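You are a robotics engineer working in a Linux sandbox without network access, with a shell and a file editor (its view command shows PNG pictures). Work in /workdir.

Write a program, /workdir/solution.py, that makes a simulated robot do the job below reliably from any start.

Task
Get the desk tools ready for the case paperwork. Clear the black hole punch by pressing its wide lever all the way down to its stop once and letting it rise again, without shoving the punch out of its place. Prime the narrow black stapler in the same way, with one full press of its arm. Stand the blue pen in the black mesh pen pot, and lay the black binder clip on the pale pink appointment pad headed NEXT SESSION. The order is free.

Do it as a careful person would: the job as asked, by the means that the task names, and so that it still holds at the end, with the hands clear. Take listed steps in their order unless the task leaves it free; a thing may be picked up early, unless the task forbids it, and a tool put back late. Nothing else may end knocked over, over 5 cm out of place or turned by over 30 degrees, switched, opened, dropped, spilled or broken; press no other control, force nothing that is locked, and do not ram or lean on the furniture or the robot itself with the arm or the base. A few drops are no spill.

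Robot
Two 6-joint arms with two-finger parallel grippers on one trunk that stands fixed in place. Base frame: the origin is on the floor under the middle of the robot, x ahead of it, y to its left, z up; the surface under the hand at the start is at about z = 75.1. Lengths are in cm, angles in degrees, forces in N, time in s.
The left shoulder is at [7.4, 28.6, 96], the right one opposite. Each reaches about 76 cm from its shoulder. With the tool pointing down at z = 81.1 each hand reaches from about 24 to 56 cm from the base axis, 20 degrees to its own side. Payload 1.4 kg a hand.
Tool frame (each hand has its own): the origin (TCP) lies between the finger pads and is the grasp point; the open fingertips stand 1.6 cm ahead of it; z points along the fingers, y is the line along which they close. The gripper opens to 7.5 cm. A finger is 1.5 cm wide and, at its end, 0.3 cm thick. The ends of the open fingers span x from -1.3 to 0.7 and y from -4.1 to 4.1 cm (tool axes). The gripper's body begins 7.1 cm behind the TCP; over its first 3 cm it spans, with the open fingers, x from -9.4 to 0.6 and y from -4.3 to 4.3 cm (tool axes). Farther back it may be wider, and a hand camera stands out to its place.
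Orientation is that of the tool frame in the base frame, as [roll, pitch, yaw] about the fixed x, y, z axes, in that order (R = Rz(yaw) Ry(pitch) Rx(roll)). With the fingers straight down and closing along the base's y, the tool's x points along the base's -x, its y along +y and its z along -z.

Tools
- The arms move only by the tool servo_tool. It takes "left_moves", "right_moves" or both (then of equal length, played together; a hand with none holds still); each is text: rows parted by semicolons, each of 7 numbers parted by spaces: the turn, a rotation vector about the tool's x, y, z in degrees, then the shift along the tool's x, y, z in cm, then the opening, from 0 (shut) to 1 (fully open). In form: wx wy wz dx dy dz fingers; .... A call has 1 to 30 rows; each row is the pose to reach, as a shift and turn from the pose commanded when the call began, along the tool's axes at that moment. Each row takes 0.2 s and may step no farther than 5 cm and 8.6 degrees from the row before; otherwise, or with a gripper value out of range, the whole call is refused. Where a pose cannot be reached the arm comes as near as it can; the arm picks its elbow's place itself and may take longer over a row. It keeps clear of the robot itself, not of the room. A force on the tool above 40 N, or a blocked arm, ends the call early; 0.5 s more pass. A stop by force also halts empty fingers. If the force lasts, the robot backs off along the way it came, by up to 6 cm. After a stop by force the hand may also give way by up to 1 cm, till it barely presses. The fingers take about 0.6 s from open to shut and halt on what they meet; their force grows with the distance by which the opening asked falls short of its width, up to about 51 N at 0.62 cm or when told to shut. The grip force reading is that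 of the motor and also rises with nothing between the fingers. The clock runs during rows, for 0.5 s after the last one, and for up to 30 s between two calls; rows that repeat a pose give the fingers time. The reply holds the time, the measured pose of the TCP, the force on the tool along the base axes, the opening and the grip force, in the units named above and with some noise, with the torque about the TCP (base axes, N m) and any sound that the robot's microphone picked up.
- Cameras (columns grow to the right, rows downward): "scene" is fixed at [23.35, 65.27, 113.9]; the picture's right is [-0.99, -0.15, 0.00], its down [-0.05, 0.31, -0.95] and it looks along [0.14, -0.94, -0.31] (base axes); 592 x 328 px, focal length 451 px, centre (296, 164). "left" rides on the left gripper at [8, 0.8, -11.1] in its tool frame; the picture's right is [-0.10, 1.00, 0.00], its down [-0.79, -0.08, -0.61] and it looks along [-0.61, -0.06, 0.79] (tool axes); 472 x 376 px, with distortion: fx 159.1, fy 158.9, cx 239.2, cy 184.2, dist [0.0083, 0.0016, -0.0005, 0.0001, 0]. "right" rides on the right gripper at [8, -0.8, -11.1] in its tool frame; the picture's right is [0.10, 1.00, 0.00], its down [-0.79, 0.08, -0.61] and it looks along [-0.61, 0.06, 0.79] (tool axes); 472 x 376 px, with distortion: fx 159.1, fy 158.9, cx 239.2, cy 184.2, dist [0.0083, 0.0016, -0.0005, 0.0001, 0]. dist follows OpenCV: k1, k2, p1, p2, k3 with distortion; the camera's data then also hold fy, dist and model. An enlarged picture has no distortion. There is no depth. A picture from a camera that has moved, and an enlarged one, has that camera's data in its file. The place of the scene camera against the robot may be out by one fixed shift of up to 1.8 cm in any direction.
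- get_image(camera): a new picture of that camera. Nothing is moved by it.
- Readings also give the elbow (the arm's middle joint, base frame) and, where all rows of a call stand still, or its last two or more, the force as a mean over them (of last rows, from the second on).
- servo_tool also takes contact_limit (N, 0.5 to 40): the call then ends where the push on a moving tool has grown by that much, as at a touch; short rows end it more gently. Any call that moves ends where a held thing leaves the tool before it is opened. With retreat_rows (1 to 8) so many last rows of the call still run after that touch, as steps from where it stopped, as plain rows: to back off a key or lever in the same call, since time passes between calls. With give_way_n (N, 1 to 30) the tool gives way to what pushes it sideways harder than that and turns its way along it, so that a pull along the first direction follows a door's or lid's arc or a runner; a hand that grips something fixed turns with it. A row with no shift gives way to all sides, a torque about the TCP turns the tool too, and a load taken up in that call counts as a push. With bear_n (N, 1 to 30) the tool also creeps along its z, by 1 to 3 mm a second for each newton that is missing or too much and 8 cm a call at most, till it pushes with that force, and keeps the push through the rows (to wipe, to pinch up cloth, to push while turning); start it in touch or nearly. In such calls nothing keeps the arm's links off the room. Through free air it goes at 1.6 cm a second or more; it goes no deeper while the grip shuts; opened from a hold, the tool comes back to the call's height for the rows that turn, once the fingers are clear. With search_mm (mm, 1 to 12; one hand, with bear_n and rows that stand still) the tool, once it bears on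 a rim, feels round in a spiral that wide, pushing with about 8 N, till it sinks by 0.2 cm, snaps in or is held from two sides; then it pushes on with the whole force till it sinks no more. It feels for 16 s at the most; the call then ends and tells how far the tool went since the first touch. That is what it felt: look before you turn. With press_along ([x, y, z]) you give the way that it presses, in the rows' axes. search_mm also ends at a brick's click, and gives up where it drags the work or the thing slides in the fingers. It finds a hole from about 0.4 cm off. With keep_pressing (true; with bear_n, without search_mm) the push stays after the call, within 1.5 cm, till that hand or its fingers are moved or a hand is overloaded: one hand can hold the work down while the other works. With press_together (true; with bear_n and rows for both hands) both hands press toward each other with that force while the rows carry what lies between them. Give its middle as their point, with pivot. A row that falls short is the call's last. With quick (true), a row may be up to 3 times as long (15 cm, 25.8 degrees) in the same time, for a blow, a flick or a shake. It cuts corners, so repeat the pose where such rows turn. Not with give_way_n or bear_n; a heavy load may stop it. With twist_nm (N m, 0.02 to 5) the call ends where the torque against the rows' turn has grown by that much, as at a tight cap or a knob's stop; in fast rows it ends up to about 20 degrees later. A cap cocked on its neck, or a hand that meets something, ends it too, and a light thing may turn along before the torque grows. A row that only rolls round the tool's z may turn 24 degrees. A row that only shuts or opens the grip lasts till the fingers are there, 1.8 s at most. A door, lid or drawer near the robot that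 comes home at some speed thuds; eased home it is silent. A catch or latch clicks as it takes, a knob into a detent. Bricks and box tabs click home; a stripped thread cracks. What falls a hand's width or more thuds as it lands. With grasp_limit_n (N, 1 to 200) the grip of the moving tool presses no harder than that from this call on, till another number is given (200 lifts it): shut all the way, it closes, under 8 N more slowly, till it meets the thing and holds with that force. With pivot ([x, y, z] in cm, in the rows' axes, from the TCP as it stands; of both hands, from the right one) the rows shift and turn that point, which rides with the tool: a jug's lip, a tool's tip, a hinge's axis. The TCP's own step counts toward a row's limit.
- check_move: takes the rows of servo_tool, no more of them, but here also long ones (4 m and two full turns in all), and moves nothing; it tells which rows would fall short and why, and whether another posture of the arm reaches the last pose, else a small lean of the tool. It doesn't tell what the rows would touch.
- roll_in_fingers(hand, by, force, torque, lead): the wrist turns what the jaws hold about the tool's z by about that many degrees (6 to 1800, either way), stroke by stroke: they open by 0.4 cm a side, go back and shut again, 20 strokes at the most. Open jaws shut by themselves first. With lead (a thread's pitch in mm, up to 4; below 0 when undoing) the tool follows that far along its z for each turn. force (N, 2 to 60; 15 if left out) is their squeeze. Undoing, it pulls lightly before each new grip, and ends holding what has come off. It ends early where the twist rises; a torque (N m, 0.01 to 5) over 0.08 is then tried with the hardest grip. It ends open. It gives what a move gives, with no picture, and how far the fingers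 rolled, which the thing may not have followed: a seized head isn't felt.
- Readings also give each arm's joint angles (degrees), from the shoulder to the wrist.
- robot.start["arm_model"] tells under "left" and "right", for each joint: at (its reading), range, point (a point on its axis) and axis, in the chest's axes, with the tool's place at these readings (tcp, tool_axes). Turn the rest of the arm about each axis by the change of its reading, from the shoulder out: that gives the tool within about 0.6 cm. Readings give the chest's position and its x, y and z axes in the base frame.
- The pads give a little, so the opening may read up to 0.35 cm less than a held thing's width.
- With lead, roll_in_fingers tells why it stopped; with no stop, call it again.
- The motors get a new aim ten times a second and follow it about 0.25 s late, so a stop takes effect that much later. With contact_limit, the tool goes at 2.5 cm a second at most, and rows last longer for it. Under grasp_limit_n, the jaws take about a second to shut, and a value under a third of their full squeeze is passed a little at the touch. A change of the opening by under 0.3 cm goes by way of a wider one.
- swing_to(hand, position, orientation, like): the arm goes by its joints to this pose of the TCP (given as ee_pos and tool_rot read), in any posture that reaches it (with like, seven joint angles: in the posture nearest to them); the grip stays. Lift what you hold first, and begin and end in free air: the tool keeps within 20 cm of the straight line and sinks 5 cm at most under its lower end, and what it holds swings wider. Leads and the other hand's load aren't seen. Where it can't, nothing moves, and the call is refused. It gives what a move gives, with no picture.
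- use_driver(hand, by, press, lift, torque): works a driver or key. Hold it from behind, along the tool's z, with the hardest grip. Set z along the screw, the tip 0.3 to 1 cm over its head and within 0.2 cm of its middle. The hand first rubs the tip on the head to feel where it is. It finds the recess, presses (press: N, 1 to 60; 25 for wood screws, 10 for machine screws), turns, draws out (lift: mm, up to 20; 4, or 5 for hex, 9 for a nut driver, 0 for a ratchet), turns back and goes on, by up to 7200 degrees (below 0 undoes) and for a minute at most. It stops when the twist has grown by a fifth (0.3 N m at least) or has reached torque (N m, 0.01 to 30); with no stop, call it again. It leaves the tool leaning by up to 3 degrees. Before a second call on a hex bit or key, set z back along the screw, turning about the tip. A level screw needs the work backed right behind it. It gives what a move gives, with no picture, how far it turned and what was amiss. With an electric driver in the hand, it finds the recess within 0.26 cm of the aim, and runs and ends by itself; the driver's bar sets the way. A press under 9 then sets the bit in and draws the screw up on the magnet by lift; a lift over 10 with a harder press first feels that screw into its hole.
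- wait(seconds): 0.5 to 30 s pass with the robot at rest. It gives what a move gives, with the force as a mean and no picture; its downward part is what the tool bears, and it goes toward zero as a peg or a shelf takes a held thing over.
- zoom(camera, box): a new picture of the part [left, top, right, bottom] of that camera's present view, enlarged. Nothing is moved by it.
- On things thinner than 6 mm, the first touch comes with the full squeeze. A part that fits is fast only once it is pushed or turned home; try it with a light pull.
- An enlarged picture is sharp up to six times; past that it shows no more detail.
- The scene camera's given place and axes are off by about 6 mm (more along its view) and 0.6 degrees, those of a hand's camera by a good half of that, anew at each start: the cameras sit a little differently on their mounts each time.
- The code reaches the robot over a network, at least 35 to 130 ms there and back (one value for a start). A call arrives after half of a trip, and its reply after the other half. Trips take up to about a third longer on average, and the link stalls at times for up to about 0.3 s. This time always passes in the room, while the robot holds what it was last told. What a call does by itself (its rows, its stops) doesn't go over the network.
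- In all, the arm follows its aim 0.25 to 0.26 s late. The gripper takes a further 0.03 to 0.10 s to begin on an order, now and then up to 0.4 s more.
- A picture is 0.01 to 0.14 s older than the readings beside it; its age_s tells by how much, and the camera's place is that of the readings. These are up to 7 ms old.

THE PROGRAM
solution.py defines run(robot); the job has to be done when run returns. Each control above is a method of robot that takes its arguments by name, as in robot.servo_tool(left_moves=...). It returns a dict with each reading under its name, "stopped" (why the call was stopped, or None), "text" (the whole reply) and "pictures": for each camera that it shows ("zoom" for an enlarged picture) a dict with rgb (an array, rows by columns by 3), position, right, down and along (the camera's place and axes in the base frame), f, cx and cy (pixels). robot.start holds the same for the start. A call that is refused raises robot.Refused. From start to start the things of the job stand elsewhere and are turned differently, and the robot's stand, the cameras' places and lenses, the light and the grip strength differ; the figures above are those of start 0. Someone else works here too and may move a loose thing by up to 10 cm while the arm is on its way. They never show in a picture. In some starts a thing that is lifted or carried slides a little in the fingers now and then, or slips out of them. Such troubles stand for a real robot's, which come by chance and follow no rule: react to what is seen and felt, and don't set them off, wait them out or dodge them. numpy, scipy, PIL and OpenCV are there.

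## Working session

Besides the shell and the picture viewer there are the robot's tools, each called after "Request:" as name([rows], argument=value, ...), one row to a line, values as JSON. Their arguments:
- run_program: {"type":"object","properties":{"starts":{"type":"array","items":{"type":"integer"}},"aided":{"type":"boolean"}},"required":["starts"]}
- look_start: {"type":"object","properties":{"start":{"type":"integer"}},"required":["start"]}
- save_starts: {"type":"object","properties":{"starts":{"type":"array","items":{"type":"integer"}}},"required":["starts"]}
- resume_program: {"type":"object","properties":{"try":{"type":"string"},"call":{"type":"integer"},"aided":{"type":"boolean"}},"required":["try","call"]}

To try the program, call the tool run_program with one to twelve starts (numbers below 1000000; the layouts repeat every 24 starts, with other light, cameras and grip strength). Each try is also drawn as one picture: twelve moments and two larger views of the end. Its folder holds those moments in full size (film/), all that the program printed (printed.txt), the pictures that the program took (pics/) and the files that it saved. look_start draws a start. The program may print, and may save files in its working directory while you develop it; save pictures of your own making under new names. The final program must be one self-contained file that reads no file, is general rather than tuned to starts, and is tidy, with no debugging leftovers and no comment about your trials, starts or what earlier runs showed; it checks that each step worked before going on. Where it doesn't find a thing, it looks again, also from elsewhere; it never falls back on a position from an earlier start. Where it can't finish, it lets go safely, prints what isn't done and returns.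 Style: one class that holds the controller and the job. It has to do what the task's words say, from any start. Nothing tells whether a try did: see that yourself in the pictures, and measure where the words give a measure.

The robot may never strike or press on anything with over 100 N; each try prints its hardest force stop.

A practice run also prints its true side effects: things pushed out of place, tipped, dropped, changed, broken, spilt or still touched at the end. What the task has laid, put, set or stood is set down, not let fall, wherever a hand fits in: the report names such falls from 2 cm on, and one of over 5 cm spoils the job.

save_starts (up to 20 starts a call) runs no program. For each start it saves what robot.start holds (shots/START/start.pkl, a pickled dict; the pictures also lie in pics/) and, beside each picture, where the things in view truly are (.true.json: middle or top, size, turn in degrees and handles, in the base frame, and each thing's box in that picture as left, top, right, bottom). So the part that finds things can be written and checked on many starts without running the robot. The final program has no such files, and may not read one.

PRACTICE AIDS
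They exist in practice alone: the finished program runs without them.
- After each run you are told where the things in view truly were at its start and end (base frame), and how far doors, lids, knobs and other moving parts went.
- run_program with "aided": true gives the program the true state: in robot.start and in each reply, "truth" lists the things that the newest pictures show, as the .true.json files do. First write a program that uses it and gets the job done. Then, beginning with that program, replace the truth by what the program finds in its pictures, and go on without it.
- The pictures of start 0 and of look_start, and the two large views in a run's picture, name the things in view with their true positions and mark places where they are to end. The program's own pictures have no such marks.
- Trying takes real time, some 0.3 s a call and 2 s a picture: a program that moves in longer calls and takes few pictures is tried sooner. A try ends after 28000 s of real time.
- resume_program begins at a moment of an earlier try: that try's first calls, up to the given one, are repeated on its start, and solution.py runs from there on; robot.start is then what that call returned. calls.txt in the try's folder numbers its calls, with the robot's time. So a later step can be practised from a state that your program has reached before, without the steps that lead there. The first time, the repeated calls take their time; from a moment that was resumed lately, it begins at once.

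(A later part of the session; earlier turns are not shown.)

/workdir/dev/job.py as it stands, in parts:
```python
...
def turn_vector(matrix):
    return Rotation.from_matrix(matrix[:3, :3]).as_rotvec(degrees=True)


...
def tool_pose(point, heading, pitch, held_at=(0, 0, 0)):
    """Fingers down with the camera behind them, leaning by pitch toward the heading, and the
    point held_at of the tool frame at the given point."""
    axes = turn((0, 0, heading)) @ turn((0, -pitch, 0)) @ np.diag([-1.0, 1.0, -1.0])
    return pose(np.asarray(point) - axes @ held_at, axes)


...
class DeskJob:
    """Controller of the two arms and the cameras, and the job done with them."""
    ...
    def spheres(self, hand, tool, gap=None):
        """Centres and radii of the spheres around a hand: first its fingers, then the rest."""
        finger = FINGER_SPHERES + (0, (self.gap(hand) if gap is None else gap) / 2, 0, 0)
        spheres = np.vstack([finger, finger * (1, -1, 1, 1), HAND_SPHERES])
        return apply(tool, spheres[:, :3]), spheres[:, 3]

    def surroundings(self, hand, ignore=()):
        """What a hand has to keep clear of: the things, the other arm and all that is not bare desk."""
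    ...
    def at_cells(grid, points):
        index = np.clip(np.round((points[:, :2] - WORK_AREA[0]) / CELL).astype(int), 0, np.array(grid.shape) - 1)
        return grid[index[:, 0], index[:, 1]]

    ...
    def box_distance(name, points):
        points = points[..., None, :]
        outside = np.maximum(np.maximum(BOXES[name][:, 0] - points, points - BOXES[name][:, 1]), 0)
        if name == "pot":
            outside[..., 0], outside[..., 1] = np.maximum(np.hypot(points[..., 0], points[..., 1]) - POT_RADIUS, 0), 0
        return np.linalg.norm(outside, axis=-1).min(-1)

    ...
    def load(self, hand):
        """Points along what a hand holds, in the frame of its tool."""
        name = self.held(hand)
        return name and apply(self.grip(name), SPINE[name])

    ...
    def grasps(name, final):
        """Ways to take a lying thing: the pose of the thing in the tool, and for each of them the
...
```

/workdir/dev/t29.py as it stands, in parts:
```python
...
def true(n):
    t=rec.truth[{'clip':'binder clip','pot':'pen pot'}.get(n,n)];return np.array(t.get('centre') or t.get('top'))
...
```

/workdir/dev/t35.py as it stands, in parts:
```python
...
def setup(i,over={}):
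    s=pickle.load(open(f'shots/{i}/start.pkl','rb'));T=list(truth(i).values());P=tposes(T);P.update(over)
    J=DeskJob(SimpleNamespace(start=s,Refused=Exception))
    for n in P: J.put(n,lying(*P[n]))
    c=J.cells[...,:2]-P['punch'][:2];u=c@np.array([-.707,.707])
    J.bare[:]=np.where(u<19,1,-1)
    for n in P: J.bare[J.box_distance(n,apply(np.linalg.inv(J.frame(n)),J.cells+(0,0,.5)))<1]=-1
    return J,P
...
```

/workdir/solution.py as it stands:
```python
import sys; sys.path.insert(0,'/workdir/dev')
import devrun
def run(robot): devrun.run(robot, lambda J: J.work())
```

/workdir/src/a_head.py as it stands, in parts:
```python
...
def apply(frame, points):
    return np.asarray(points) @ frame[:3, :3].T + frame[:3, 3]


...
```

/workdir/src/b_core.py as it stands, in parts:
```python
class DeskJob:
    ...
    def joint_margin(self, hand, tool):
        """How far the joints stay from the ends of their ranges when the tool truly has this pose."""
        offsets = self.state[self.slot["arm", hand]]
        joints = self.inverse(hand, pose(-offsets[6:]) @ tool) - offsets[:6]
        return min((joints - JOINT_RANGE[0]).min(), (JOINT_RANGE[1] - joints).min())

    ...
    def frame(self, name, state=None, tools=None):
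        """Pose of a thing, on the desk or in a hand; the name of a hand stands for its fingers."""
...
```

```bash
cd /workdir/dev; cat > t36.py <<'E'
import sys
A0=sys.argv[1:];sys.argv=sys.argv[:1]
exec(open('t35.py').read())
J,P=setup(int(A0[0]),{'clip':np.array(A0[1:4],float)} if len(A0)>3 else {});print(P)
fr=J.frame('clip');h='right';ar=J.surroundings(h,('clip',OTHER[h]))
for grip,opts in J.grasps('clip',False):
    for c,t in opts[:3]:
        t=fr@t;p=np.degrees(np.arcsin(-t[2,0]))
        if J.joint_margin(h,t)<3 or p>16: continue
        cen,rad=J.spheres(h,t,4.8);b=slice(-len(HAND_SPHERES),None)
        d={n:J.box_distance(n,apply(into,cen))-rad for n,into in ar.boxes.items()};d['beam']=J.box_distance('beam',cen)-rad
        print('p%.0f l%.0f'%(p,np.degrees(np.arcsin(t[2,1]))),{n:(round(v.min(),1),tuple(apply(np.linalg.inv(t),cen[v.argmin()]).round(1))) for n,v in d.items() if v.min()<2.5},'ground %.1f'%(cen[b,2]-rad[b]-DESK-J.at_cells(ar.heights,cen[b])).min())
E
python3 t36.py 8 | sed 's/np.float64//g'; python3 t36.py 8 18.2 -5.2 20 | sed 's/np.float64//g'; grep -h -A8 "plan_pick clip" ../runs/013_start80/log.txt | grep -E "plan_pick|lower" ; grep -h -E "plan_pick clip|lower" ../runs/016_start104/log.txt
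```

```text
{'punch': array([ 40.27,  -2.85, 135.  ]), 'stapler': array([ 26.77, -11.45,  45.  ]), 'pen': array([33.9, 14.4, 86. ]), 'pot': array([  51.7,    7.9, -132. ]), 'clip': array([25.77, -0.34, 17.  ]), 'pad': array([  50.1,  -14.4, -147. ])}
p-35 l6 {'punch': ((-1.7), ((-4.3), (-0.0), (-12.5))), 'stapler': ((0.4), ((0.6), (-4.7), (-5.0))), 'pen': ((1.4), ((-7.4), (3.8), (-4.2)))} ground 2.4
p-30 l0 {'punch': ((-1.4), ((-8.1), (-3.0), (-8.5))), 'stapler': ((1.4), ((-1.4), (-4.6), (-5.1))), 'pen': ((1.5), ((-7.4), (3.8), (-4.2)))} ground 3.9
p-30 l-6 {'punch': ((-1.4), ((-8.1), (-3.0), (-8.5))), 'stapler': ((1.8), ((-1.4), (-4.6), (-5.1))), 'pen': ((1.2), ((-7.4), (3.8), (-4.2)))} ground 3.4
p-30 l6 {'punch': ((-1.4), ((-8.1), (-3.0), (-8.5))), 'stapler': ((0.7), ((0.6), (-4.7), (-5.0))), 'pen': ((1.8), ((-7.4), (3.8), (-4.2)))} ground 3.4
p-25 l0 {'punch': ((-1.4), ((-8.1), (-3.0), (-8.5))), 'stapler': ((1.1), ((-1.4), (-4.6), (-5.1))), 'pen': ((2.1), ((-7.4), (3.8), (-4.2)))} ground 4.9
p-25 l-6 {'punch': ((-1.4), ((-8.1), (-3.0), (-8.5))), 'stapler': ((1.8), ((-1.4), (-4.6), (-5.1))), 'pen': ((1.6), ((-7.4), (3.8), (-4.2)))} ground 4.4
p-25 l6 {'punch': ((-1.4), ((-8.1), (-3.0), (-8.5))), 'stapler': ((0.6), ((-1.4), (-4.6), (-5.1))), 'pen': ((2.4), ((-7.4), (3.8), (-4.2)))} ground 4.4
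p-20 l0 {'punch': ((-1.4), ((-8.1), (-3.0), (-8.5))), 'stapler': ((1.1), ((-1.4), (-4.6), (-5.1)))} ground 5.8
p-20 l-6 {'punch': ((-1.4), ((-8.1), (-3.0), (-8.5))), 'stapler': ((1.8), ((-1.4), (-4.6), (-5.1))), 'pen': ((2.1), ((-7.4), (3.8), (-4.2)))} ground 5.3
p-20 l6 {'punch': ((-1.4), ((-8.1), (-3.0), (-8.5))), 'stapler': ((0.5), ((-1.4), (-4.6), (-5.1)))} ground 5.3
p-15 l0 {'punch': ((-0.7), ((-8.1), (-3.0), (-8.5))), 'stapler': ((1.3), ((-1.4), (-4.6), (-5.1)))} ground 6.7
p-15 l-6 {'punch': ((-0.5), ((-8.1), (-3.0), (-8.5))), 'stapler': ((2.0), ((-1.4), (-4.6), (-5.1)))} ground 6.2
p-15 l6 {'punch': ((-1.2), ((-8.1), (-3.0), (-8.5))), 'stapler': ((0.6), ((-1.4), (-4.6), (-5.1)))} ground 6.2
p-10 l0 {'punch': ((-0.1), ((-7.4), (-3.8), (-4.2))), 'stapler': ((1.5), ((-3.4), (-4.5), (-5.2)))} ground 7.5
p-10 l-6 {'punch': ((-0.1), ((-9.3), (-4.1), (-5.5))), 'stapler': ((2.1), ((-2.6), (-4.1), (-3.9)))} ground 7.1
p-10 l6 {'punch': ((-0.3), ((-8.1), (-3.0), (-8.5))), 'stapler': ((0.9), ((-1.4), (-4.6), (-5.1)))} ground 7.1
p-5 l0 {'punch': ((-0.1), ((-7.3), (-4.2), (-5.4))), 'stapler': ((1.5), ((-3.4), (-4.5), (-5.2))), 'beam': ((2.4), ((8.3), (0.5), (-11.7)))} ground 8.3
p-5 l-6 {'punch': ((-0.1), ((-9.3), (-4.1), (-5.5))), 'stapler': ((2.2), ((-2.6), (-4.1), (-4.0))), 'beam': ((2.0), ((8.3), (0.5), (-11.7)))} ground 7.3
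p-5 l6 {'punch': ((-0.1), ((-7.4), (-3.8), (-4.2))), 'stapler': ((0.7), ((-3.4), (-4.5), (-5.2)))} ground 7.8
p-0 l0 {'punch': ((-0.1), ((-9.3), (-4.1), (-5.5))), 'stapler': ((1.7), ((-3.4), (-4.5), (-5.2))), 'beam': ((1.2), ((8.3), (0.5), (-11.7)))} ground 6.8
p-0 l-6 {'punch': ((0.2), ((-9.3), (-4.1), (-5.5))), 'stapler': ((2.3), ((-4.2), (-4.0), (-4.0))), 'beam': ((0.8), ((8.3), (0.5), (-11.7)))} ground 6.6
p-0 l6 {'punch': ((-0.1), ((-7.4), (-3.8), (-4.2))), 'stapler': ((0.8), ((-3.4), (-4.5), (-5.2))), 'beam': ((1.3), ((8.3), (0.5), (-11.7)))} ground 8.5
p5 l0 {'punch': ((0.5), ((-7.4), (-3.8), (-4.2))), 'stapler': ((1.7), ((-4.2), (-4.0), (-4.0))), 'beam': ((0.2), ((8.3), (0.5), (-11.7)))} ground 6.1
p5 l-6 {'punch': ((1.1), ((-9.3), (-4.1), (-5.5))), 'stapler': ((2.4), ((-4.2), (-4.0), (-4.0))), 'beam': ((-0.0), ((8.3), (0.5), (-11.7)))} ground 5.9
p5 l6 {'punch': ((-0.1), ((-7.3), (-4.2), (-5.4))), 'stapler': ((1.1), ((-4.2), (-4.0), (-4.0))), 'beam': ((0.1), ((8.3), (0.5), (-11.7)))} ground 8.6
p10 l0 {'punch': ((0.8), ((-7.4), (-3.8), (-4.2))), 'stapler': ((1.9), ((-4.2), (-4.0), (-4.0))), 'beam': ((-0.6), ((8.3), (0.5), (-11.7)))} ground 5.3
p10 l-6 {'punch': ((1.5), ((-7.4), (-3.8), (-4.2))), 'beam': ((-0.9), ((8.3), (0.5), (-11.7)))} ground 5.0
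p10 l6 {'punch': ((0.2), ((-7.4), (-3.8), (-4.2))), 'stapler': ((1.1), ((-4.2), (-4.0), (-4.0))), 'beam': ((-0.9), ((8.3), (-0.5), (-11.7)))} ground 5.1
p15 l0 {'punch': ((1.3), ((-7.4), (-3.8), (-4.2))), 'stapler': ((2.2), ((-5.5), (-3.5), (-2.8))), 'beam': ((-1.5), ((8.3), (0.5), (-11.7)))} ground 4.4
p15 l-6 {'punch': ((2.0), ((-7.4), (-3.8), (-4.2))), 'beam': ((-1.8), ((8.3), (0.5), (-11.7)))} ground 3.5
p15 l6 {'punch': ((0.8), ((-7.4), (-3.8), (-4.2))), 'stapler': ((1.4), ((-4.2), (-4.0), (-4.0))), 'beam': ((-1.8), ((8.3), (-0.5), (-11.7)))} ground 4.2
{'punch': array([ 40.27,  -2.85, 135.  ]), 'stapler': array([ 26.77, -11.45,  45.  ]), 'pen': array([33.9, 14.4, 86. ]), 'pot': array([  51.7,    7.9, -132. ]), 'clip': array([18.2, -5.2, 20. ]), 'pad': array([  50.1,  -14.4, -147. ])}
p-35 l0 {'punch': ((1.1), ((-4.3), (0.0), (-12.5))), 'stapler': ((-0.4), ((-8.1), (-3.0), (-8.5))), 'beam': ((1.8), ((0.6), (3.4), (-1.4)))} ground 2.8
p-35 l-6 {'punch': ((1.2), ((-8.1), (-3.0), (-8.5))), 'stapler': ((-0.0), ((-8.1), (-3.0), (-8.5))), 'beam': ((1.8), ((0.6), (3.4), (-1.4)))} ground 2.4
p-35 l6 {'punch': ((0.5), ((-4.3), (-0.0), (-12.5))), 'stapler': ((-0.8), ((-8.1), (-3.0), (-8.5))), 'beam': ((1.7), ((0.6), (2.9), (-0.2)))} ground 2.4
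p-30 l0 {'punch': ((1.5), ((-8.1), (-3.0), (-8.5))), 'stapler': ((-0.5), ((-8.1), (-3.0), (-8.5))), 'beam': ((1.5), ((0.6), (3.4), (-1.4)))} ground 3.9
p-30 l-6 {'punch': ((1.6), ((-8.1), (-3.0), (-8.5))), 'stapler': ((0.0), ((-8.1), (-3.0), (-8.5))), 'beam': ((1.6), ((0.6), (3.4), (-1.4)))} ground 3.4
p-30 l6 {'punch': ((1.6), ((-8.1), (-3.0), (-8.5))), 'stapler': ((-1.0), ((-8.1), (-3.0), (-8.5))), 'beam': ((1.6), ((0.6), (3.3), (-1.4)))} ground 3.4
p-25 l0 {'punch': ((2.0), ((-8.1), (-3.0), (-8.5))), 'stapler': ((-0.3), ((-8.1), (-3.0), (-8.5))), 'beam': ((1.3), ((0.6), (3.3), (-1.4)))} ground 4.9
p-25 l-6 {'punch': ((2.1), ((-8.1), (-3.0), (-8.5))), 'stapler': ((0.1), ((-9.3), (-4.1), (-7.0))), 'beam': ((1.4), ((0.6), (3.4), (-1.4)))} ground 4.4
p-25 l6 {'punch': ((2.0), ((-8.1), (-3.0), (-8.5))), 'stapler': ((-0.9), ((-8.1), (-3.0), (-8.5))), 'beam': ((1.4), ((0.6), (3.4), (-1.4)))} ground 4.4
p-20 l0 {'stapler': ((-0.1), ((-9.3), (-4.1), (-7.0))), 'beam': ((1.0), ((0.6), (3.4), (-1.4)))} ground 5.8
p-20 l-6 {'stapler': ((0.4), ((-9.3), (-4.1), (-7.0))), 'beam': ((1.1), ((0.6), (3.8), (-2.6)))} ground 5.3
p-20 l6 {'stapler': ((-0.3), ((-8.1), (-3.0), (-8.5))), 'beam': ((1.1), ((0.6), (3.4), (-1.4)))} ground 5.3
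p-15 l0 {'stapler': ((0.3), ((-9.3), (-4.1), (-5.5))), 'beam': ((0.8), ((0.6), (3.3), (-1.4)))} ground 6.7
p-15 l-6 {'stapler': ((0.7), ((-9.3), (-4.1), (-5.5))), 'beam': ((0.7), ((0.6), (3.8), (-2.6)))} ground 3.1
p-15 l6 {'stapler': ((-0.1), ((-9.3), (-4.1), (-5.5))), 'beam': ((0.9), ((0.6), (3.3), (-1.4)))} ground 6.2
p-10 l0 {'stapler': ((0.5), ((-9.3), (-4.1), (-5.5))), 'beam': ((0.5), ((0.6), (3.8), (-2.6)))} ground 7.5
p-10 l-6 {'stapler': ((1.0), ((-9.3), (-4.1), (-5.5))), 'beam': ((0.4), ((0.6), (3.8), (-2.6)))} ground 3.3
p-10 l6 {'stapler': ((-0.0), ((-9.3), (-4.1), (-5.5))), 'beam': ((0.6), ((0.6), (3.3), (-1.4)))} ground 7.1
p-5 l0 {'stapler': ((0.9), ((-9.3), (-4.1), (-5.5))), 'beam': ((0.1), ((0.6), (4.7), (-5.0)))} ground 8.3
p-5 l-6 {'stapler': ((1.6), ((-9.3), (-4.1), (-5.5))), 'beam': ((-0.1), ((0.6), (4.7), (-5.0)))} ground 3.5
p-5 l6 {'stapler': ((0.2), ((-9.3), (-4.1), (-5.5))), 'beam': ((0.3), ((0.6), (4.7), (-5.0)))} ground 7.8
p-0 l0 {'stapler': ((1.7), ((-9.3), (-4.1), (-5.5))), 'beam': ((-0.1), ((0.6), (3.8), (-2.6)))} ground 4.0
p-0 l-6 {'stapler': ((2.4), ((-9.3), (-4.1), (-5.5))), 'beam': ((-0.3), ((-0.7), (3.0), (-8.5)))} ground 3.5
p-0 l6 {'stapler': ((0.9), ((-9.3), (-4.1), (-5.5))), 'beam': ((-0.1), ((0.6), (4.2), (-3.8)))} ground 8.5
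p5 l0 {'stapler': ((2.4), ((-7.4), (-3.8), (-4.2))), 'beam': ((-0.8), ((-0.7), (3.0), (-8.5)))} ground 4.1
p5 l-6 {'beam': ((-1.1), ((-0.7), (3.0), (-8.5)))} ground 3.6
p5 l6 {'stapler': ((1.7), ((-7.4), (-3.8), (-4.2))), 'beam': ((-0.4), ((-0.7), (3.0), (-8.5)))} ground 8.6
p10 l0 {'beam': ((-1.4), ((-0.7), (3.0), (-8.5)))} ground 4.1
p10 l-6 {'beam': ((-1.4), ((-0.7), (3.0), (-8.5)))} ground 3.6
p10 l6 {'stapler': ((2.0), ((-7.4), (-3.8), (-4.2))), 'beam': ((-1.3), ((-0.7), (3.0), (-8.5)))} ground 8.6
p15 l0 {'beam': ((-1.5), ((8.3), (0.5), (-11.7)))} ground 4.0
p15 l-6 {'beam': ((-1.8), ((8.3), (0.5), (-11.7)))} ground 3.5
p15 l6 {'beam': ((-1.8), ((8.3), (-0.5), (-11.7)))} ground 4.2
p-35 l0 {'beam': ((-4.0), ((-4.3), (0.0), (-12.5)))} ground 1.0
p-35 l6 {'beam': ((-4.0), ((-4.3), (0.0), (-12.5)))} ground -0.5
p-35 l-6 {'beam': ((-4.0), ((-4.3), (0.0), (-12.5)))} ground 2.4
p-30 l0 {'beam': ((-4.0), ((-4.3), (-0.0), (-12.5)))} ground 1.6
p-30 l6 {'beam': ((-4.0), ((-4.3), (0.0), (-12.5)))} ground 0.3
p-30 l-6 {'beam': ((-4.0), ((-4.3), (0.0), (-12.5)))} ground 2.7
p-25 l6 {'beam': ((-3.6), ((-4.3), (0.0), (-12.5)))} ground 0.2
  plan_pick clip right [25.13  0.08 77.05] heading 19 pitch 5 lean 0 [ 55.  36. 106.  33.  93.  36.] 0.3s True
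  plan_pick clip right [17.97 -6.22 77.04] heading 23 pitch -5 lean 0 [ 56.  29. 122.  33.  87.  33.] 0.2s True
  plan_pick clip right [18.12 -6.32 77.04] heading 23 pitch -5 lean 0 [ 56.  29. 122.  33.  87.  33.] 0.2s True
  plan_pick clip right [17.99 -6.39 77.  ] heading 23 pitch -0 lean 0 [ 58.  25. 127.  28.  90.  35.] 0.2s True
  plan_pick clip right [18.  -6.4 77. ] heading 23 pitch -0 lean 0 [ 58.  25. 127.  28.  90.  35.] 0.2s True
  plan_pick clip right [18.   -6.41 77.  ] heading 22 pitch -0 lean 0 [ 58.  25. 127.  28.  90.  35.] 0.2s True
  plan_pick clip right [17.99 -6.42 77.  ] heading 22 pitch -0 lean 0 [ 58.  25. 127.  28.  90.  35.] 0.2s True
  plan_pick clip right [17.99 -6.43 77.  ] heading 22 pitch -0 lean 0 [ 58.  25. 127.  28.  90.  35.] 0.2s True
  plan_pick clip right [18.   -6.43 77.  ] heading 23 pitch -0 lean 0 [ 58.  25. 127.  28.  90.  35.] 0.2s True
  plan_pick clip right [18.   -6.43 77.  ] heading 22 pitch -0 lean 0 [ 58.  25. 127.  28.  90.  35.] 0.2s True
  plan_pick clip right [18.02 -6.1  77.08] heading 22 pitch -5 lean -12 [ 61.  34. 114.  43.  96.  40.] 0.2s True
  plan_pick clip right [18.01 -6.1  77.08] heading 23 pitch -5 lean -12 [ 61.  34. 114.  43.  96.  40.] 0.2s True
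  plan_pick clip right [18.01 -6.11 77.08] heading 23 pitch -5 lean -12 [ 61.  34. 114.  43.  96.  40.] 0.2s True
  plan_pick clip right [18.01 -6.1  77.08] heading 22 pitch -5 lean -12 [ 61.  34. 114.  43.  96.  40.] 0.2s True
  plan_pick clip right [18.01 -6.1  77.08] heading 23 pitch -5 lean -12 [ 61.  34. 114.  43.  96.  40.] 0.2s True
  plan_pick clip right [18.   -6.43 77.  ] heading 23 pitch -0 lean 0 [ 58.  25. 127.  28.  90.  35.] 1.6s True
  plan_pick clip right [18.   -6.42 77.  ] heading 22 pitch -0 lean 0 [ 58.  25. 127.  28.  90.  35.] 1.4s True
  plan_pick clip right [18.   -6.43 77.  ] heading 23 pitch -0 lean 0 [ 58.  25. 127.  28.  90.  35.] 1.5s True
  plan_pick clip right [18.   -6.43 77.  ] heading 23 pitch -0 lean 0 [ 58.  25. 127.  28.  90.  35.] 1.4s True
  plan_pick clip right [18.   -6.43 77.  ] heading 23 pitch -0 lean 0 [ 58.  25. 127.  28.  90.  35.] 1.3s True
  plan_pick clip right [18.02 -6.09 77.08] heading 22 pitch -5 lean -12 [ 61.  34. 114.  43.  96.  40.] 1.7s True
  plan_pick clip right [18.02 -6.1  77.08] heading 22 pitch -5 lean -12 [ 61.  34. 114.  43.  96.  40.] 1.7s True
  plan_pick clip right [18.01 -6.1  77.08] heading 22 pitch -5 lean -12 [ 61.  34. 114.  43.  96.  40.] 1.7s True
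  plan_pick clip right [18.01 -6.1  77.08] heading 22 pitch -5 lean -12 [ 61.  34. 114.  43.  96.  40.] 1.8s True
  plan_pick clip right [18.01 -6.1  77.08] heading 23 pitch -5 lean -12 [ 61.  34. 114.  43.  96.  40.] 1.8s True
  plan_pick clip right [18.   -6.42 77.  ] heading 22 pitch -0 lean 0 [ 58.  25. 127.  28.  90.  35.] 1.6s True
  plan_pick clip right [18.   -6.43 77.  ] heading 22 pitch -0 lean 0 [ 58.  25. 127.  28.  90.  35.] 1.6s True
  plan_pick clip right [18.   -6.42 77.  ] heading 22 pitch -0 lean 0 [ 58.  25. 127.  28.  90.  35.] 1.5s True
  plan_pick clip right [18.01 -6.43 77.  ] heading 22 pitch -0 lean 0 [ 58.  25. 127.  28.  90.  35.] 1.5s True
  plan_pick clip right [18.   -6.42 77.  ] heading 22 pitch -0 lean 0 [ 58.  25. 127.  28.  90.  35.] 1.7s True
  plan_pick clip right [18.03 -6.08 77.08] heading 22 pitch -5 lean -12 [ 61.  34. 114.  43.  96.  40.] 1.9s True
  plan_pick clip right [18.02 -6.09 77.08] heading 23 pitch -5 lean -12 [ 61.  34. 114.  43.  96.  40.] 1.9s True
  plan_pick clip right [18.01 -6.1  77.08] heading 22 pitch -5 lean -12 [ 61.  34. 114.  43.  96.  40.] 2.1s True
  plan_pick clip right [18.01 -6.1  77.08] heading 23 pitch -5 lean -12 [ 61.  34. 114.  43.  96.  40.] 2.0s True
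  plan_pick clip right [18.02 -6.11 77.08] heading 22 pitch -5 lean -12 [ 61.  34. 114.  43.  96.  40.] 1.8s True
  plan_pick clip right [18.   -6.41 77.  ] heading 22 pitch -0 lean 0 [ 58.  25. 127.  28.  90.  35.] 1.9s True
  plan_pick clip right [18.01 -6.42 77.  ] heading 22 pitch -0 lean 0 [ 58.  25. 127.  28.  90.  35.] 1.9s True
  plan_pick clip right [18.   -6.41 77.  ] heading 22 pitch -0 lean 0 [ 58.  25. 127.  28.  90.  35.] 1.9s True
  plan_pick clip right [18.01 -6.41 77.  ] heading 22 pitch -0 lean 0 [ 58.  25. 127.  28.  90.  35.] 2.0s True
  plan_pick clip right [18.   -6.41 77.  ] heading 22 pitch -0 lean 0 [ 58.  25. 127.  28.  90.  35.] 1.9s True
  plan_pick clip right [18.02 -6.08 77.08] heading 22 pitch -5 lean -12 [ 61.  34. 114.  43.  96.  40.] 2.3s True
  plan_pick clip right [18.01 -6.07 77.08] heading 22 pitch -5 lean -12 [ 61.  34. 114.  43.  96.  40.] 2.5s True
  plan_pick clip right [18.03 -6.08 77.08] heading 22 pitch -5 lean -12 [ 61.  34. 114.  43.  96.  40.] 2.4s True
  plan_pick clip right [18.01 -6.09 77.08] heading 23 pitch -5 lean -12 [ 61.  34. 114.  43.  96.  40.] 2.2s True
  plan_pick clip right [18.01 -6.08 77.08] heading 22 pitch -5 lean -12 [ 61.  34. 114.  43.  96.  40.] 2.2s True
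  plan_pick clip right [26.81 -0.81 76.88] heading 17 pitch -0 lean -6 [53. 43. 95. 45. 95. 36.] 0.5s True
77.47/2   lower c91 off [0.13 0.25 0.69] F [-0.8, 0.4, 2.1]
78.21/3   lower c103 off [0.09 0.07 0.22] F [3.7, 0.7, 3.0]
77.00/9   lower c119 off [-0.06 -0.11  0.73] F [-1.5, 3.2, 9.4]
88.91/-2   lower c136 off [ 0.59 -0.34  1.47] F [0.1, 0.5, -1.9]
```

```bash
cd /workdir/dev; cat > probe_beam.py <<'E'
import sys; sys.path.insert(0,'/workdir/dev')
import pickle,re
from job import *
def run(robot):
    J=DeskJob(robot);h='right';o=J.read_pose[h];out=[]
    for gap,head,pitch,z in list(product((0,4.8),(0,20,50,90,-50),(-25,-15,-5,5,15,30),(77.0,)))+list(product((2.8,7.5),(20,90),(-15,0),(77.0,)))+list(product((4.8,),(20,),(0,),(75.,76.,77.,78.,79.,82.,84.,86.,87.))):
        xs=np.arange(33,11.4,-0.75)
        rows=[]
        for x in xs:
            s=np.linalg.inv(o)@tool_pose((x,-7,z),head,pitch);rows.append(np.r_[turn_vector(s),s[:3,3],gap/7.5])
        try: t=robot.check_move(right_moves='; '.join(' '.join(f'{v:.3f}' for v in r) for r in rows))['text']
        except robot.Refused as e: t='REFUSED '+str(e)
        out.append((gap,head,pitch,z,xs,t))
    pickle.dump(out,open('probe.pkl','wb'));print(out[7][-1][:600])
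E
cp probe_beam.py ../solution.py
```

```text
(no output)
```

Request:
run_program(starts=[128], aided=true)

```text
start 128: the program ran to its end; ended at 8 s after 77 calls; force stops 0; side effects: none; picture: runs/018_start128/film.png
truly, at the start (base frame, cm): hole punch lever middle [39.6, -2.1, 80.9], turned to -0.0 degrees (shut 0.0, open 16.0); stapler arm middle [26.6, -11.5, 79.2], turned to -0.0 degrees (shut 0.0, open 9.0); pen middle [33.9, 14.4, 75.6], turned 86.0 degrees; pen pot top [51.7, 7.9, 75.5], turned -132.0 degrees; binder clip middle [27.2, 0.1, 75.9], turned -73.0 degrees; appointment pad middle [50.1, -14.4, 75.5], turned -147.0 degrees; stapler middle [26.7, -11.4, 76.7], turned -135.0 degrees; green tapping pad middle [30.4, -30.4, 79.4], slid to -0.0 (shut 0.0, open 0.6); hole punch middle [40.3, -2.8, 77.0], turned -135.0 degrees; yellow tapping pad middle [25.5, -35.4, 79.4], slid to -0.0 (shut 0.0, open 0.6); pen pot middle [51.7, 7.9, 80.0], turned -132.0 degrees; counter pointer middle [33.5, -36.8, 78.9], turned to 0.0 degrees (shut 0.0, open 243.0); tap counter middle [28.3, -38.2, 76.9], turned -135.0 degrees; red tapping pad middle [20.5, -40.3, 79.4], slid to -0.0 (shut 0.0, open 0.6); zero button middle [26.5, -43.9, 79.3], slid to -0.0 (shut 0.0, open 0.6); ink pad middle [58.1, -25.8, 75.7], turned -135.0 degrees
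truly, at the end (base frame, cm): hole punch lever middle [39.6, -2.1, 80.9], turned to -0.0 degrees (shut 0.0, open 16.0); stapler arm middle [26.6, -11.5, 79.2], turned to -0.0 degrees (shut 0.0, open 9.0); pen middle [33.9, 14.4, 75.6], turned 86.0 degrees; pen pot top [51.7, 7.9, 75.5], turned -132.0 degrees; binder clip middle [27.2, 0.1, 75.9], turned -73.0 degrees; appointment pad middle [50.1, -14.4, 75.5], turned -147.0 degrees; stapler middle [26.7, -11.4, 76.7], turned -135.0 degrees; green tapping pad middle [30.4, -30.4, 79.4], slid to -0.0 (shut 0.0, open 0.6); hole punch middle [40.3, -2.8, 77.0], turned -135.0 degrees; yellow tapping pad middle [25.5, -35.4, 79.4], slid to -0.0 (shut 0.0, open 0.6); pen pot middle [51.7, 7.9, 80.0], turned -132.0 degrees; counter pointer middle [33.5, -36.8, 78.9], turned to 0.0 degrees (shut 0.0, open 243.0); tap counter middle [28.3, -38.2, 76.9], turned -135.0 degrees; red tapping pad middle [20.5, -40.3, 79.4], slid to -0.0 (shut 0.0, open 0.6); zero button middle [26.5, -43.9, 79.3], slid to -0.0 (shut 0.0, open 0.6); ink pad middle [58.1, -25.8, 75.7], turned -135.0 degrees
truly, parts that move: hole punch lever turns from 0 (shut) to 16 (open) degrees: -0 at the start, -0 to -0 on the way, -0 at the end; stapler arm turns from 0 (shut) to 9 (open) degrees: -0 at the start, -0 to -0 on the way, -0 at the end; green tapping pad slides from 0 (shut) to 6 (open) mm: -0 at the start, -0 to -0 on the way, -0 at the end; yellow tapping pad slides from 0 (shut) to 6 (open) mm: -0 at the start, -0 to -0 on the way, -0 at the end; counter pointer turns from 0 (shut) to 243 (open) degrees: 0 at the start, 0 to 0 on the way, 0 at the end; red tapping pad slides from 0 (shut) to 6 (open) mm: -0 at the start, -0 to -0 on the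 way, -0 at the end; zero button slides from 0 (shut) to 6 (open) mm: -0 at the start, -0 to -0 on the way, -0 at the end
right hand would fall short: row 22, 23, 24, 25, 26, 27, 28, 29 (row 22: the arm would meet the robot's body; short by 0.8 cm and 0.0 degrees; no clear posture reaches the last pose from here)
```

```bash
cd /workdir/dev; cat > t37.py <<'E'
import pickle,re
from job import *
s=pickle.load(open('../shots/8/start.pkl','rb'));J=DeskJob(SimpleNamespace(start=s,Refused=Exception))
for gap,head,pitch,z,xs,t in pickle.load(open('../runs/018_start128/probe.pkl','rb')):
    m=re.search(r'\(row (\d+): (.*?); short by ([\d.]+) cm',t)
    if not m: print(gap,head,pitch,z,t[:80]);continue
    x=xs[int(m[1])-1]+min(float(m[3]),0.75);T=tool_pose((x,-7,z),head,pitch);c,r=J.spheres('right',T,gap);d=J.box_distance('beam',c)-r
    print(f'gap {gap} h{head} p{pitch} z{z}: x {x:.2f} {m[2][-12:]} short {m[3]} mine {d.min():.1f}',apply(np.linalg.inv(T),c[d.argmin()]).round(1))
E
python3 t37.py
```

```text
gap 0 h0 p-25 z77.0: x 15.75 robot's body short 0.9 mine 0.0 [ 0.6  1.4 -2.6]
gap 0 h0 p-15 z77.0: x 16.45 robot's body short 0.7 mine 0.2 [ 0.6  1.4 -2.6]
gap 0 h0 p-5 z77.0: x 16.90 robot's body short 0.4 mine 0.2 [ 0.6  1.4 -2.6]
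gap 0 h0 p5 z77.0: x 17.75 robot's body short 0.5 mine 0.1 [-0.7 -3.  -8.5]
gap 0 h0 p15 z77.0: x 29.00 robot's body short 0.5 mine -0.0 [  8.3   0.5 -11.7]
gap 0 h0 p30 z77.0: x 31.45 robot's body short 0.7 mine 0.4 [  8.3   0.5 -11.7]
gap 0 h20 p-25 z77.0: x 17.75 robot's body short 0.5 mine 1.2 [ 0.6  0.9 -1.4]
gap 0 h20 p-15 z77.0: x 18.00 robot's body short 0.8 mine 1.2 [ 0.6  0.9 -1.4]
gap 0 h20 p-5 z77.0: x 18.70 robot's body short 0.7 mine 1.4 [-0.7  3.  -8.5]
gap 0 h20 p5 z77.0: x 19.50 robot's body short 0.9 mine 0.1 [  8.3   0.5 -11.7]
gap 0 h20 p15 z77.0: x 28.25 robot's body short 0.5 mine -0.3 [  8.3   0.5 -11.7]
gap 0 h20 p30 z77.0: x 30.50 robot's body short 0.5 mine 0.1 [  8.3   0.5 -11.7]
gap 0 h50 p-25 z77.0: x 20.10 robot's body short 0.6 mine 2.9 [-0.7  3.  -8.5]
gap 0 h50 p-15 z77.0: x 20.75 robot's body short 0.5 mine 2.7 [-0.7  3.  -8.5]
gap 0 h50 p-5 z77.0: x 21.00 robot's body short 1.0 mine 1.6 [  8.3   0.5 -11.7]
gap 0 h50 p5 z77.0: x 21.75 robot's body short 0.9 mine 0.1 [  8.3   0.5 -11.7]
gap 0 h50 p15 z77.0: x 24.40 robot's body short 0.4 mine -1.1 [  8.3   0.5 -11.7]
gap 0 h50 p30 z77.0: x 26.10 robot's body short 0.6 mine -0.7 [  8.3   0.5 -11.7]
gap 0 h90 p-25 z77.0: x 31.25 he other arm short 0.5 mine 10.7 [-8.1  3.  -8.5]
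gap 0 h90 p-15 z77.0: x 22.50 robot's body short 1.0 mine 1.9 [-8.1  3.  -8.5]
gap 0 h90 p-5 z77.0: x 22.50 robot's body short 1.0 mine 1.9 [-8.1  3.  -8.5]
gap 0 h90 p5 z77.0: x 22.50 robot's body short 1.0 mine 1.9 [-4.4  3.  -8.5]
gap 0 h90 p15 z77.0: x 22.50 robot's body short 1.0 mine 1.9 [-2.5  3.  -8.5]
gap 0 h90 p30 z77.0: x 22.50 robot's body short 1.0 mine 1.9 [-2.6  3.  -8.5]
gap 0 h-50 p-25 z77.0: x 20.10 robot's body short 0.6 mine 2.9 [-0.7 -3.  -8.5]
gap 0 h-50 p-15 z77.0: x 20.65 robot's body short 0.4 mine 2.6 [-0.7 -3.  -8.5]
gap 0 h-50 p-5 z77.0: x 21.00 robot's body short 0.9 mine 1.6 [  8.3  -0.5 -11.7]
gap 0 h-50 p5 z77.0: x 21.75 robot's body short 0.8 mine 0.1 [  8.3   0.5 -11.7]
gap 0 h-50 p15 z77.0: x 25.50 robot's body short 0.8 mine 0.0 [  8.3  -0.5 -11.7]
gap 0 h-50 p30 z77.0: x 27.60 robot's body short 0.6 mine 0.8 [  8.3  -0.5 -11.7]
gap 4.8 h0 p-25 z77.0: x 15.75 robot's body short 0.9 mine 0.0 [ 0.6  3.8 -2.6]
gap 4.8 h0 p-15 z77.0: x 16.45 robot's body short 0.7 mine 0.2 [ 0.6  3.8 -2.6]
gap 4.8 h0 p-5 z77.0: x 16.90 robot's body short 0.4 mine 0.2 [ 0.6  3.8 -2.6]
gap 4.8 h0 p5 z77.0: x 17.75 robot's body short 0.5 mine 0.1 [-0.7 -3.  -8.5]
gap 4.8 h0 p15 z77.0: x 29.00 robot's body short 0.5 mine -0.0 [  8.3   0.5 -11.7]
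gap 4.8 h0 p30 z77.0: x 31.45 robot's body short 0.7 mine 0.4 [  8.3   0.5 -11.7]
gap 4.8 h20 p-25 z77.0: x 17.75 robot's body short 0.5 mine 0.5 [ 0.6  3.4 -1.4]
gap 4.8 h20 p-15 z77.0: x 18.00 robot's body short 0.8 mine 0.5 [ 0.6  3.8 -2.6]
gap 4.8 h20 p-5 z77.0: x 18.70 robot's body short 0.7 mine 0.6 [ 0.6  4.7 -5. ]
gap 4.8 h20 p5 z77.0: x 19.50 robot's body short 0.9 mine 0.1 [  8.3   0.5 -11.7]
gap 4.8 h20 p15 z77.0: x 28.25 robot's body short 0.5 mine -0.3 [  8.3   0.5 -11.7]
gap 4.8 h20 p30 z77.0: x 30.50 robot's body short 0.5 mine 0.1 [  8.3   0.5 -11.7]
gap 4.8 h50 p-25 z77.0: x 20.10 robot's body short 0.6 mine 1.2 [ 0.6  4.7 -5. ]
gap 4.8 h50 p-15 z77.0: x 20.75 robot's body short 0.5 mine 1.3 [ 0.6  4.7 -5. ]
gap 4.8 h50 p-5 z77.0: x 21.00 robot's body short 1.0 mine 1.0 [ 0.6  4.7 -5. ]
gap 4.8 h50 p5 z77.0: x 21.75 robot's body short 0.9 mine 0.1 [  8.3   0.5 -11.7]
gap 4.8 h50 p15 z77.0: x 24.40 robot's body short 0.4 mine -1.1 [  8.3   0.5 -11.7]
gap 4.8 h50 p30 z77.0: x 26.10 robot's body short 0.6 mine -0.7 [  8.3   0.5 -11.7]
gap 4.8 h90 p-25 z77.0: x 31.25 he other arm short 0.5 mine 10.3 [ 0.6  4.7 -5. ]
gap 4.8 h90 p-15 z77.0: x 22.50 robot's body short 1.0 mine 1.5 [ 0.6  4.7 -5. ]
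gap 4.8 h90 p-5 z77.0: x 22.50 robot's body short 1.0 mine 1.5 [ 0.6  4.7 -5. ]
gap 4.8 h90 p5 z77.0: x 22.50 robot's body short 1.0 mine 1.5 [ 0.6  4.7 -5. ]
gap 4.8 h90 p15 z77.0: x 22.50 robot's body short 1.0 mine 1.5 [ 0.6  4.7 -5. ]
gap 4.8 h90 p30 z77.0: x 22.50 robot's body short 1.0 mine 1.5 [ 0.6  4.7 -5. ]
gap 4.8 h-50 p-25 z77.0: x 20.10 robot's body short 0.6 mine 1.2 [ 0.6 -4.7 -5. ]
gap 4.8 h-50 p-15 z77.0: x 20.65 robot's body short 0.4 mine 1.2 [ 0.6 -4.7 -5. ]
gap 4.8 h-50 p-5 z77.0: x 21.00 robot's body short 0.9 mine 1.0 [ 0.6 -4.7 -5. ]
gap 4.8 h-50 p5 z77.0: x 21.75 robot's body short 0.8 mine 0.1 [  8.3   0.5 -11.7]
gap 4.8 h-50 p15 z77.0: x 25.50 robot's body short 0.8 mine 0.0 [  8.3  -0.5 -11.7]
gap 4.8 h-50 p30 z77.0: x 27.60 robot's body short 0.6 mine 0.8 [  8.3  -0.5 -11.7]
gap 2.8 h20 p-15 z77.0: x 18.00 robot's body short 0.8 mine 0.8 [ 0.6  2.3 -1.4]
gap 2.8 h20 p0 z77.0: x 19.15 robot's body short 0.4 mine 0.9 [  8.3   0.5 -11.7]
gap 2.8 h90 p-15 z77.0: x 22.50 robot's body short 1.0 mine 1.9 [-8.1  3.  -8.5]
gap 2.8 h90 p0 z77.0: x 22.50 robot's body short 1.0 mine 1.9 [-8.1  3.  -8.5]
gap 7.5 h20 p-15 z77.0: x 18.00 robot's body short 0.8 mine 0.0 [ 0.6  5.1 -2.6]
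gap 7.5 h20 p0 z77.0: x 19.15 robot's body short 0.4 mine 0.2 [ 0.6  6.1 -5. ]
gap 7.5 h90 p-15 z77.0: x 22.50 robot's body short 1.0 mine 0.1 [ 0.6  6.1 -5. ]
gap 7.5 h90 p0 z77.0: x 22.50 robot's body short 1.0 mine 0.1 [ 0.6  6.1 -5. ]
gap 4.8 h20 p0 z75.0: x 24.75 robot's body short 0.9 mine -0.9 [  8.3   0.5 -11.7]
gap 4.8 h20 p0 z76.0: x 19.15 robot's body short 0.4 mine -0.1 [  8.3   0.5 -11.7]
gap 4.8 h20 p0 z77.0: x 19.15 robot's body short 0.4 mine 0.7 [ 0.6  4.7 -5. ]
gap 4.8 h20 p0 z78.0: x 19.15 robot's body short 0.4 mine 0.7 [ 0.6  4.7 -5. ]
gap 4.8 h20 p0 z79.0: x 19.15 robot's body short 0.4 mine 0.7 [ 0.6  4.7 -5. ]
gap 4.8 h20 p0 z82.0: x 18.75 robot's body short 0.9 mine 0.4 [ 0.6  4.3 -3.8]
gap 4.8 h20 p0 z84.0: x 18.60 robot's body short 0.6 mine 0.6 [ 0.6  3.4 -1.4]
gap 4.8 h20 p0 z86.0: x 18.50 robot's body short 0.5 mine 0.7 [ 0.6  2.9 -0.2]
gap 4.8 h20 p0 z87.0: x 18.50 robot's body short 0.5 mine 0.8 [0.6 2.6 1.5]
```

```bash
cd /workdir/dev; grep -n "loose\.\|LOOSE\[" ../src/*.py | cut -c1-170; python3 - <<'E'
import json,glob
for f in glob.glob('/workdir/shots/8/**/*.true.json',recursive=True):
    d=json.load(open(f))
    for t in (d if isinstance(d,list) else d.get('things',d.get('truth'))):
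        if 'clip' in t['name']: print(t)
E
python3 - <<'E'
import pickle,cv2,numpy as np
V={v[0]:v for v in pickle.load(open('/tmp/views_017_start128.pkl','rb'))}
ims=[cv2.resize((255*(V[i][2][:,:,::-1]/255)**0.6).astype(np.uint8)[80:330,100:400],None,fx=2,fy=2,interpolation=cv2.INTER_CUBIC) for i in (4,29,35)]
cv2.imwrite('/workdir/view/a.png',np.hstack(ims))
E
```

```text
../src/e_job.py:163:        loose = LOOSE[name]
../src/e_job.py:165:            upright = tool_pose((along, 0, loose.height + 0.6 * abs(np.sin(np.radians(pitch)))), way, pitch, (0, 0, TIP))
../src/e_job.py:167:            for lean in loose.leans:
../src/e_job.py:169:                tips = apply(tool, mirrored(*FINGER[:4] + (0, loose.width / 2, 0)))
../src/e_job.py:170:                options.append((cost + (pitch / 30) ** 2 + 2 * (lean / loose.leans[-1]) ** 2,
../src/e_job.py:171:                                raised(tool, loose.height * (lean == 0) - tips[:, 2].min())))
../src/e_job.py:175:        return self.easiest(hand, [(cost, frame @ tool) for cost, tool in options], around, LOOSE[name].opening)
../src/e_job.py:188:        home = self.frame(LOOSE[name].home)[:3, 3]
../src/e_job.py:196:            return self.easiest(hand, options, around, LOOSE[name].opening, apply(grip, SPINE[name]))
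../src/e_job.py:203:        return self.easiest(hand, options, around, LOOSE[name].opening, lift=POT_HEIGHT + 3)
../src/e_job.py:234:            cost, tool = self.easiest(hand, [(cost, tool)], around[hand], LOOSE[name].opening, spine)
../src/e_job.py:255:            self.forget(LOOSE[name].home)
../src/e_job.py:256:            raise RuntimeError(f"no hand can take the {name} to the {LOOSE[name].home}")
../src/f_steps.py:60:        if abs(self.gap(hand) - LOOSE[name].width) > 0.6:
../src/f_steps.py:64:        loose, thing = LOOSE[name], self.things[name]
../src/f_steps.py:65:        hand, goal = self.approach(name, lambda: self.plan_pick(name), (HOVER, 2.5), loose.opening)
../src/f_steps.py:67:        self.lower(hand, raised(goal, -loose.further), loose.further + 0.9)
../src/f_steps.py:84:        self.set_opening(hand, LOOSE[name].opening)
../src/f_steps.py:103:            raise RuntimeError(f"held like this, the {name} cannot get to the {LOOSE[name].home}")
../src/f_steps.py:150:        self.set_opening(hand, LOOSE["pen"].opening)
../src/f_steps.py:182:        self.know(LOOSE[name].home, name)
../src/f_steps.py:203:            if name and abs(self.gap(hand) - LOOSE[name].width) > 0.6:
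{'name': 'binder clip', 'centre': [27.2, 0.1, 75.9], 'size': [3.2, 5.3, 1.7], 'yaw': -73.0, 'tilt': 0, 'foot_top_z': [75.1, 76.8], 'box': [263, 214, 283, 225]}
{'name': 'binder clip', 'centre': [27.2, 0.1, 75.9], 'size': [3.2, 5.3, 1.7], 'yaw': -73.0, 'tilt': 0, 'foot_top_z': [75.1, 76.8], 'box': [303, 88, 324, 119]}
{'name': 'binder clip', 'centre': [27.2, 0.1, 75.9], 'size': [3.2, 5.3, 1.7], 'yaw': -73.0, 'tilt': 0, 'foot_top_z': [75.1, 76.8], 'box': [129, 92, 161, 124]}
```

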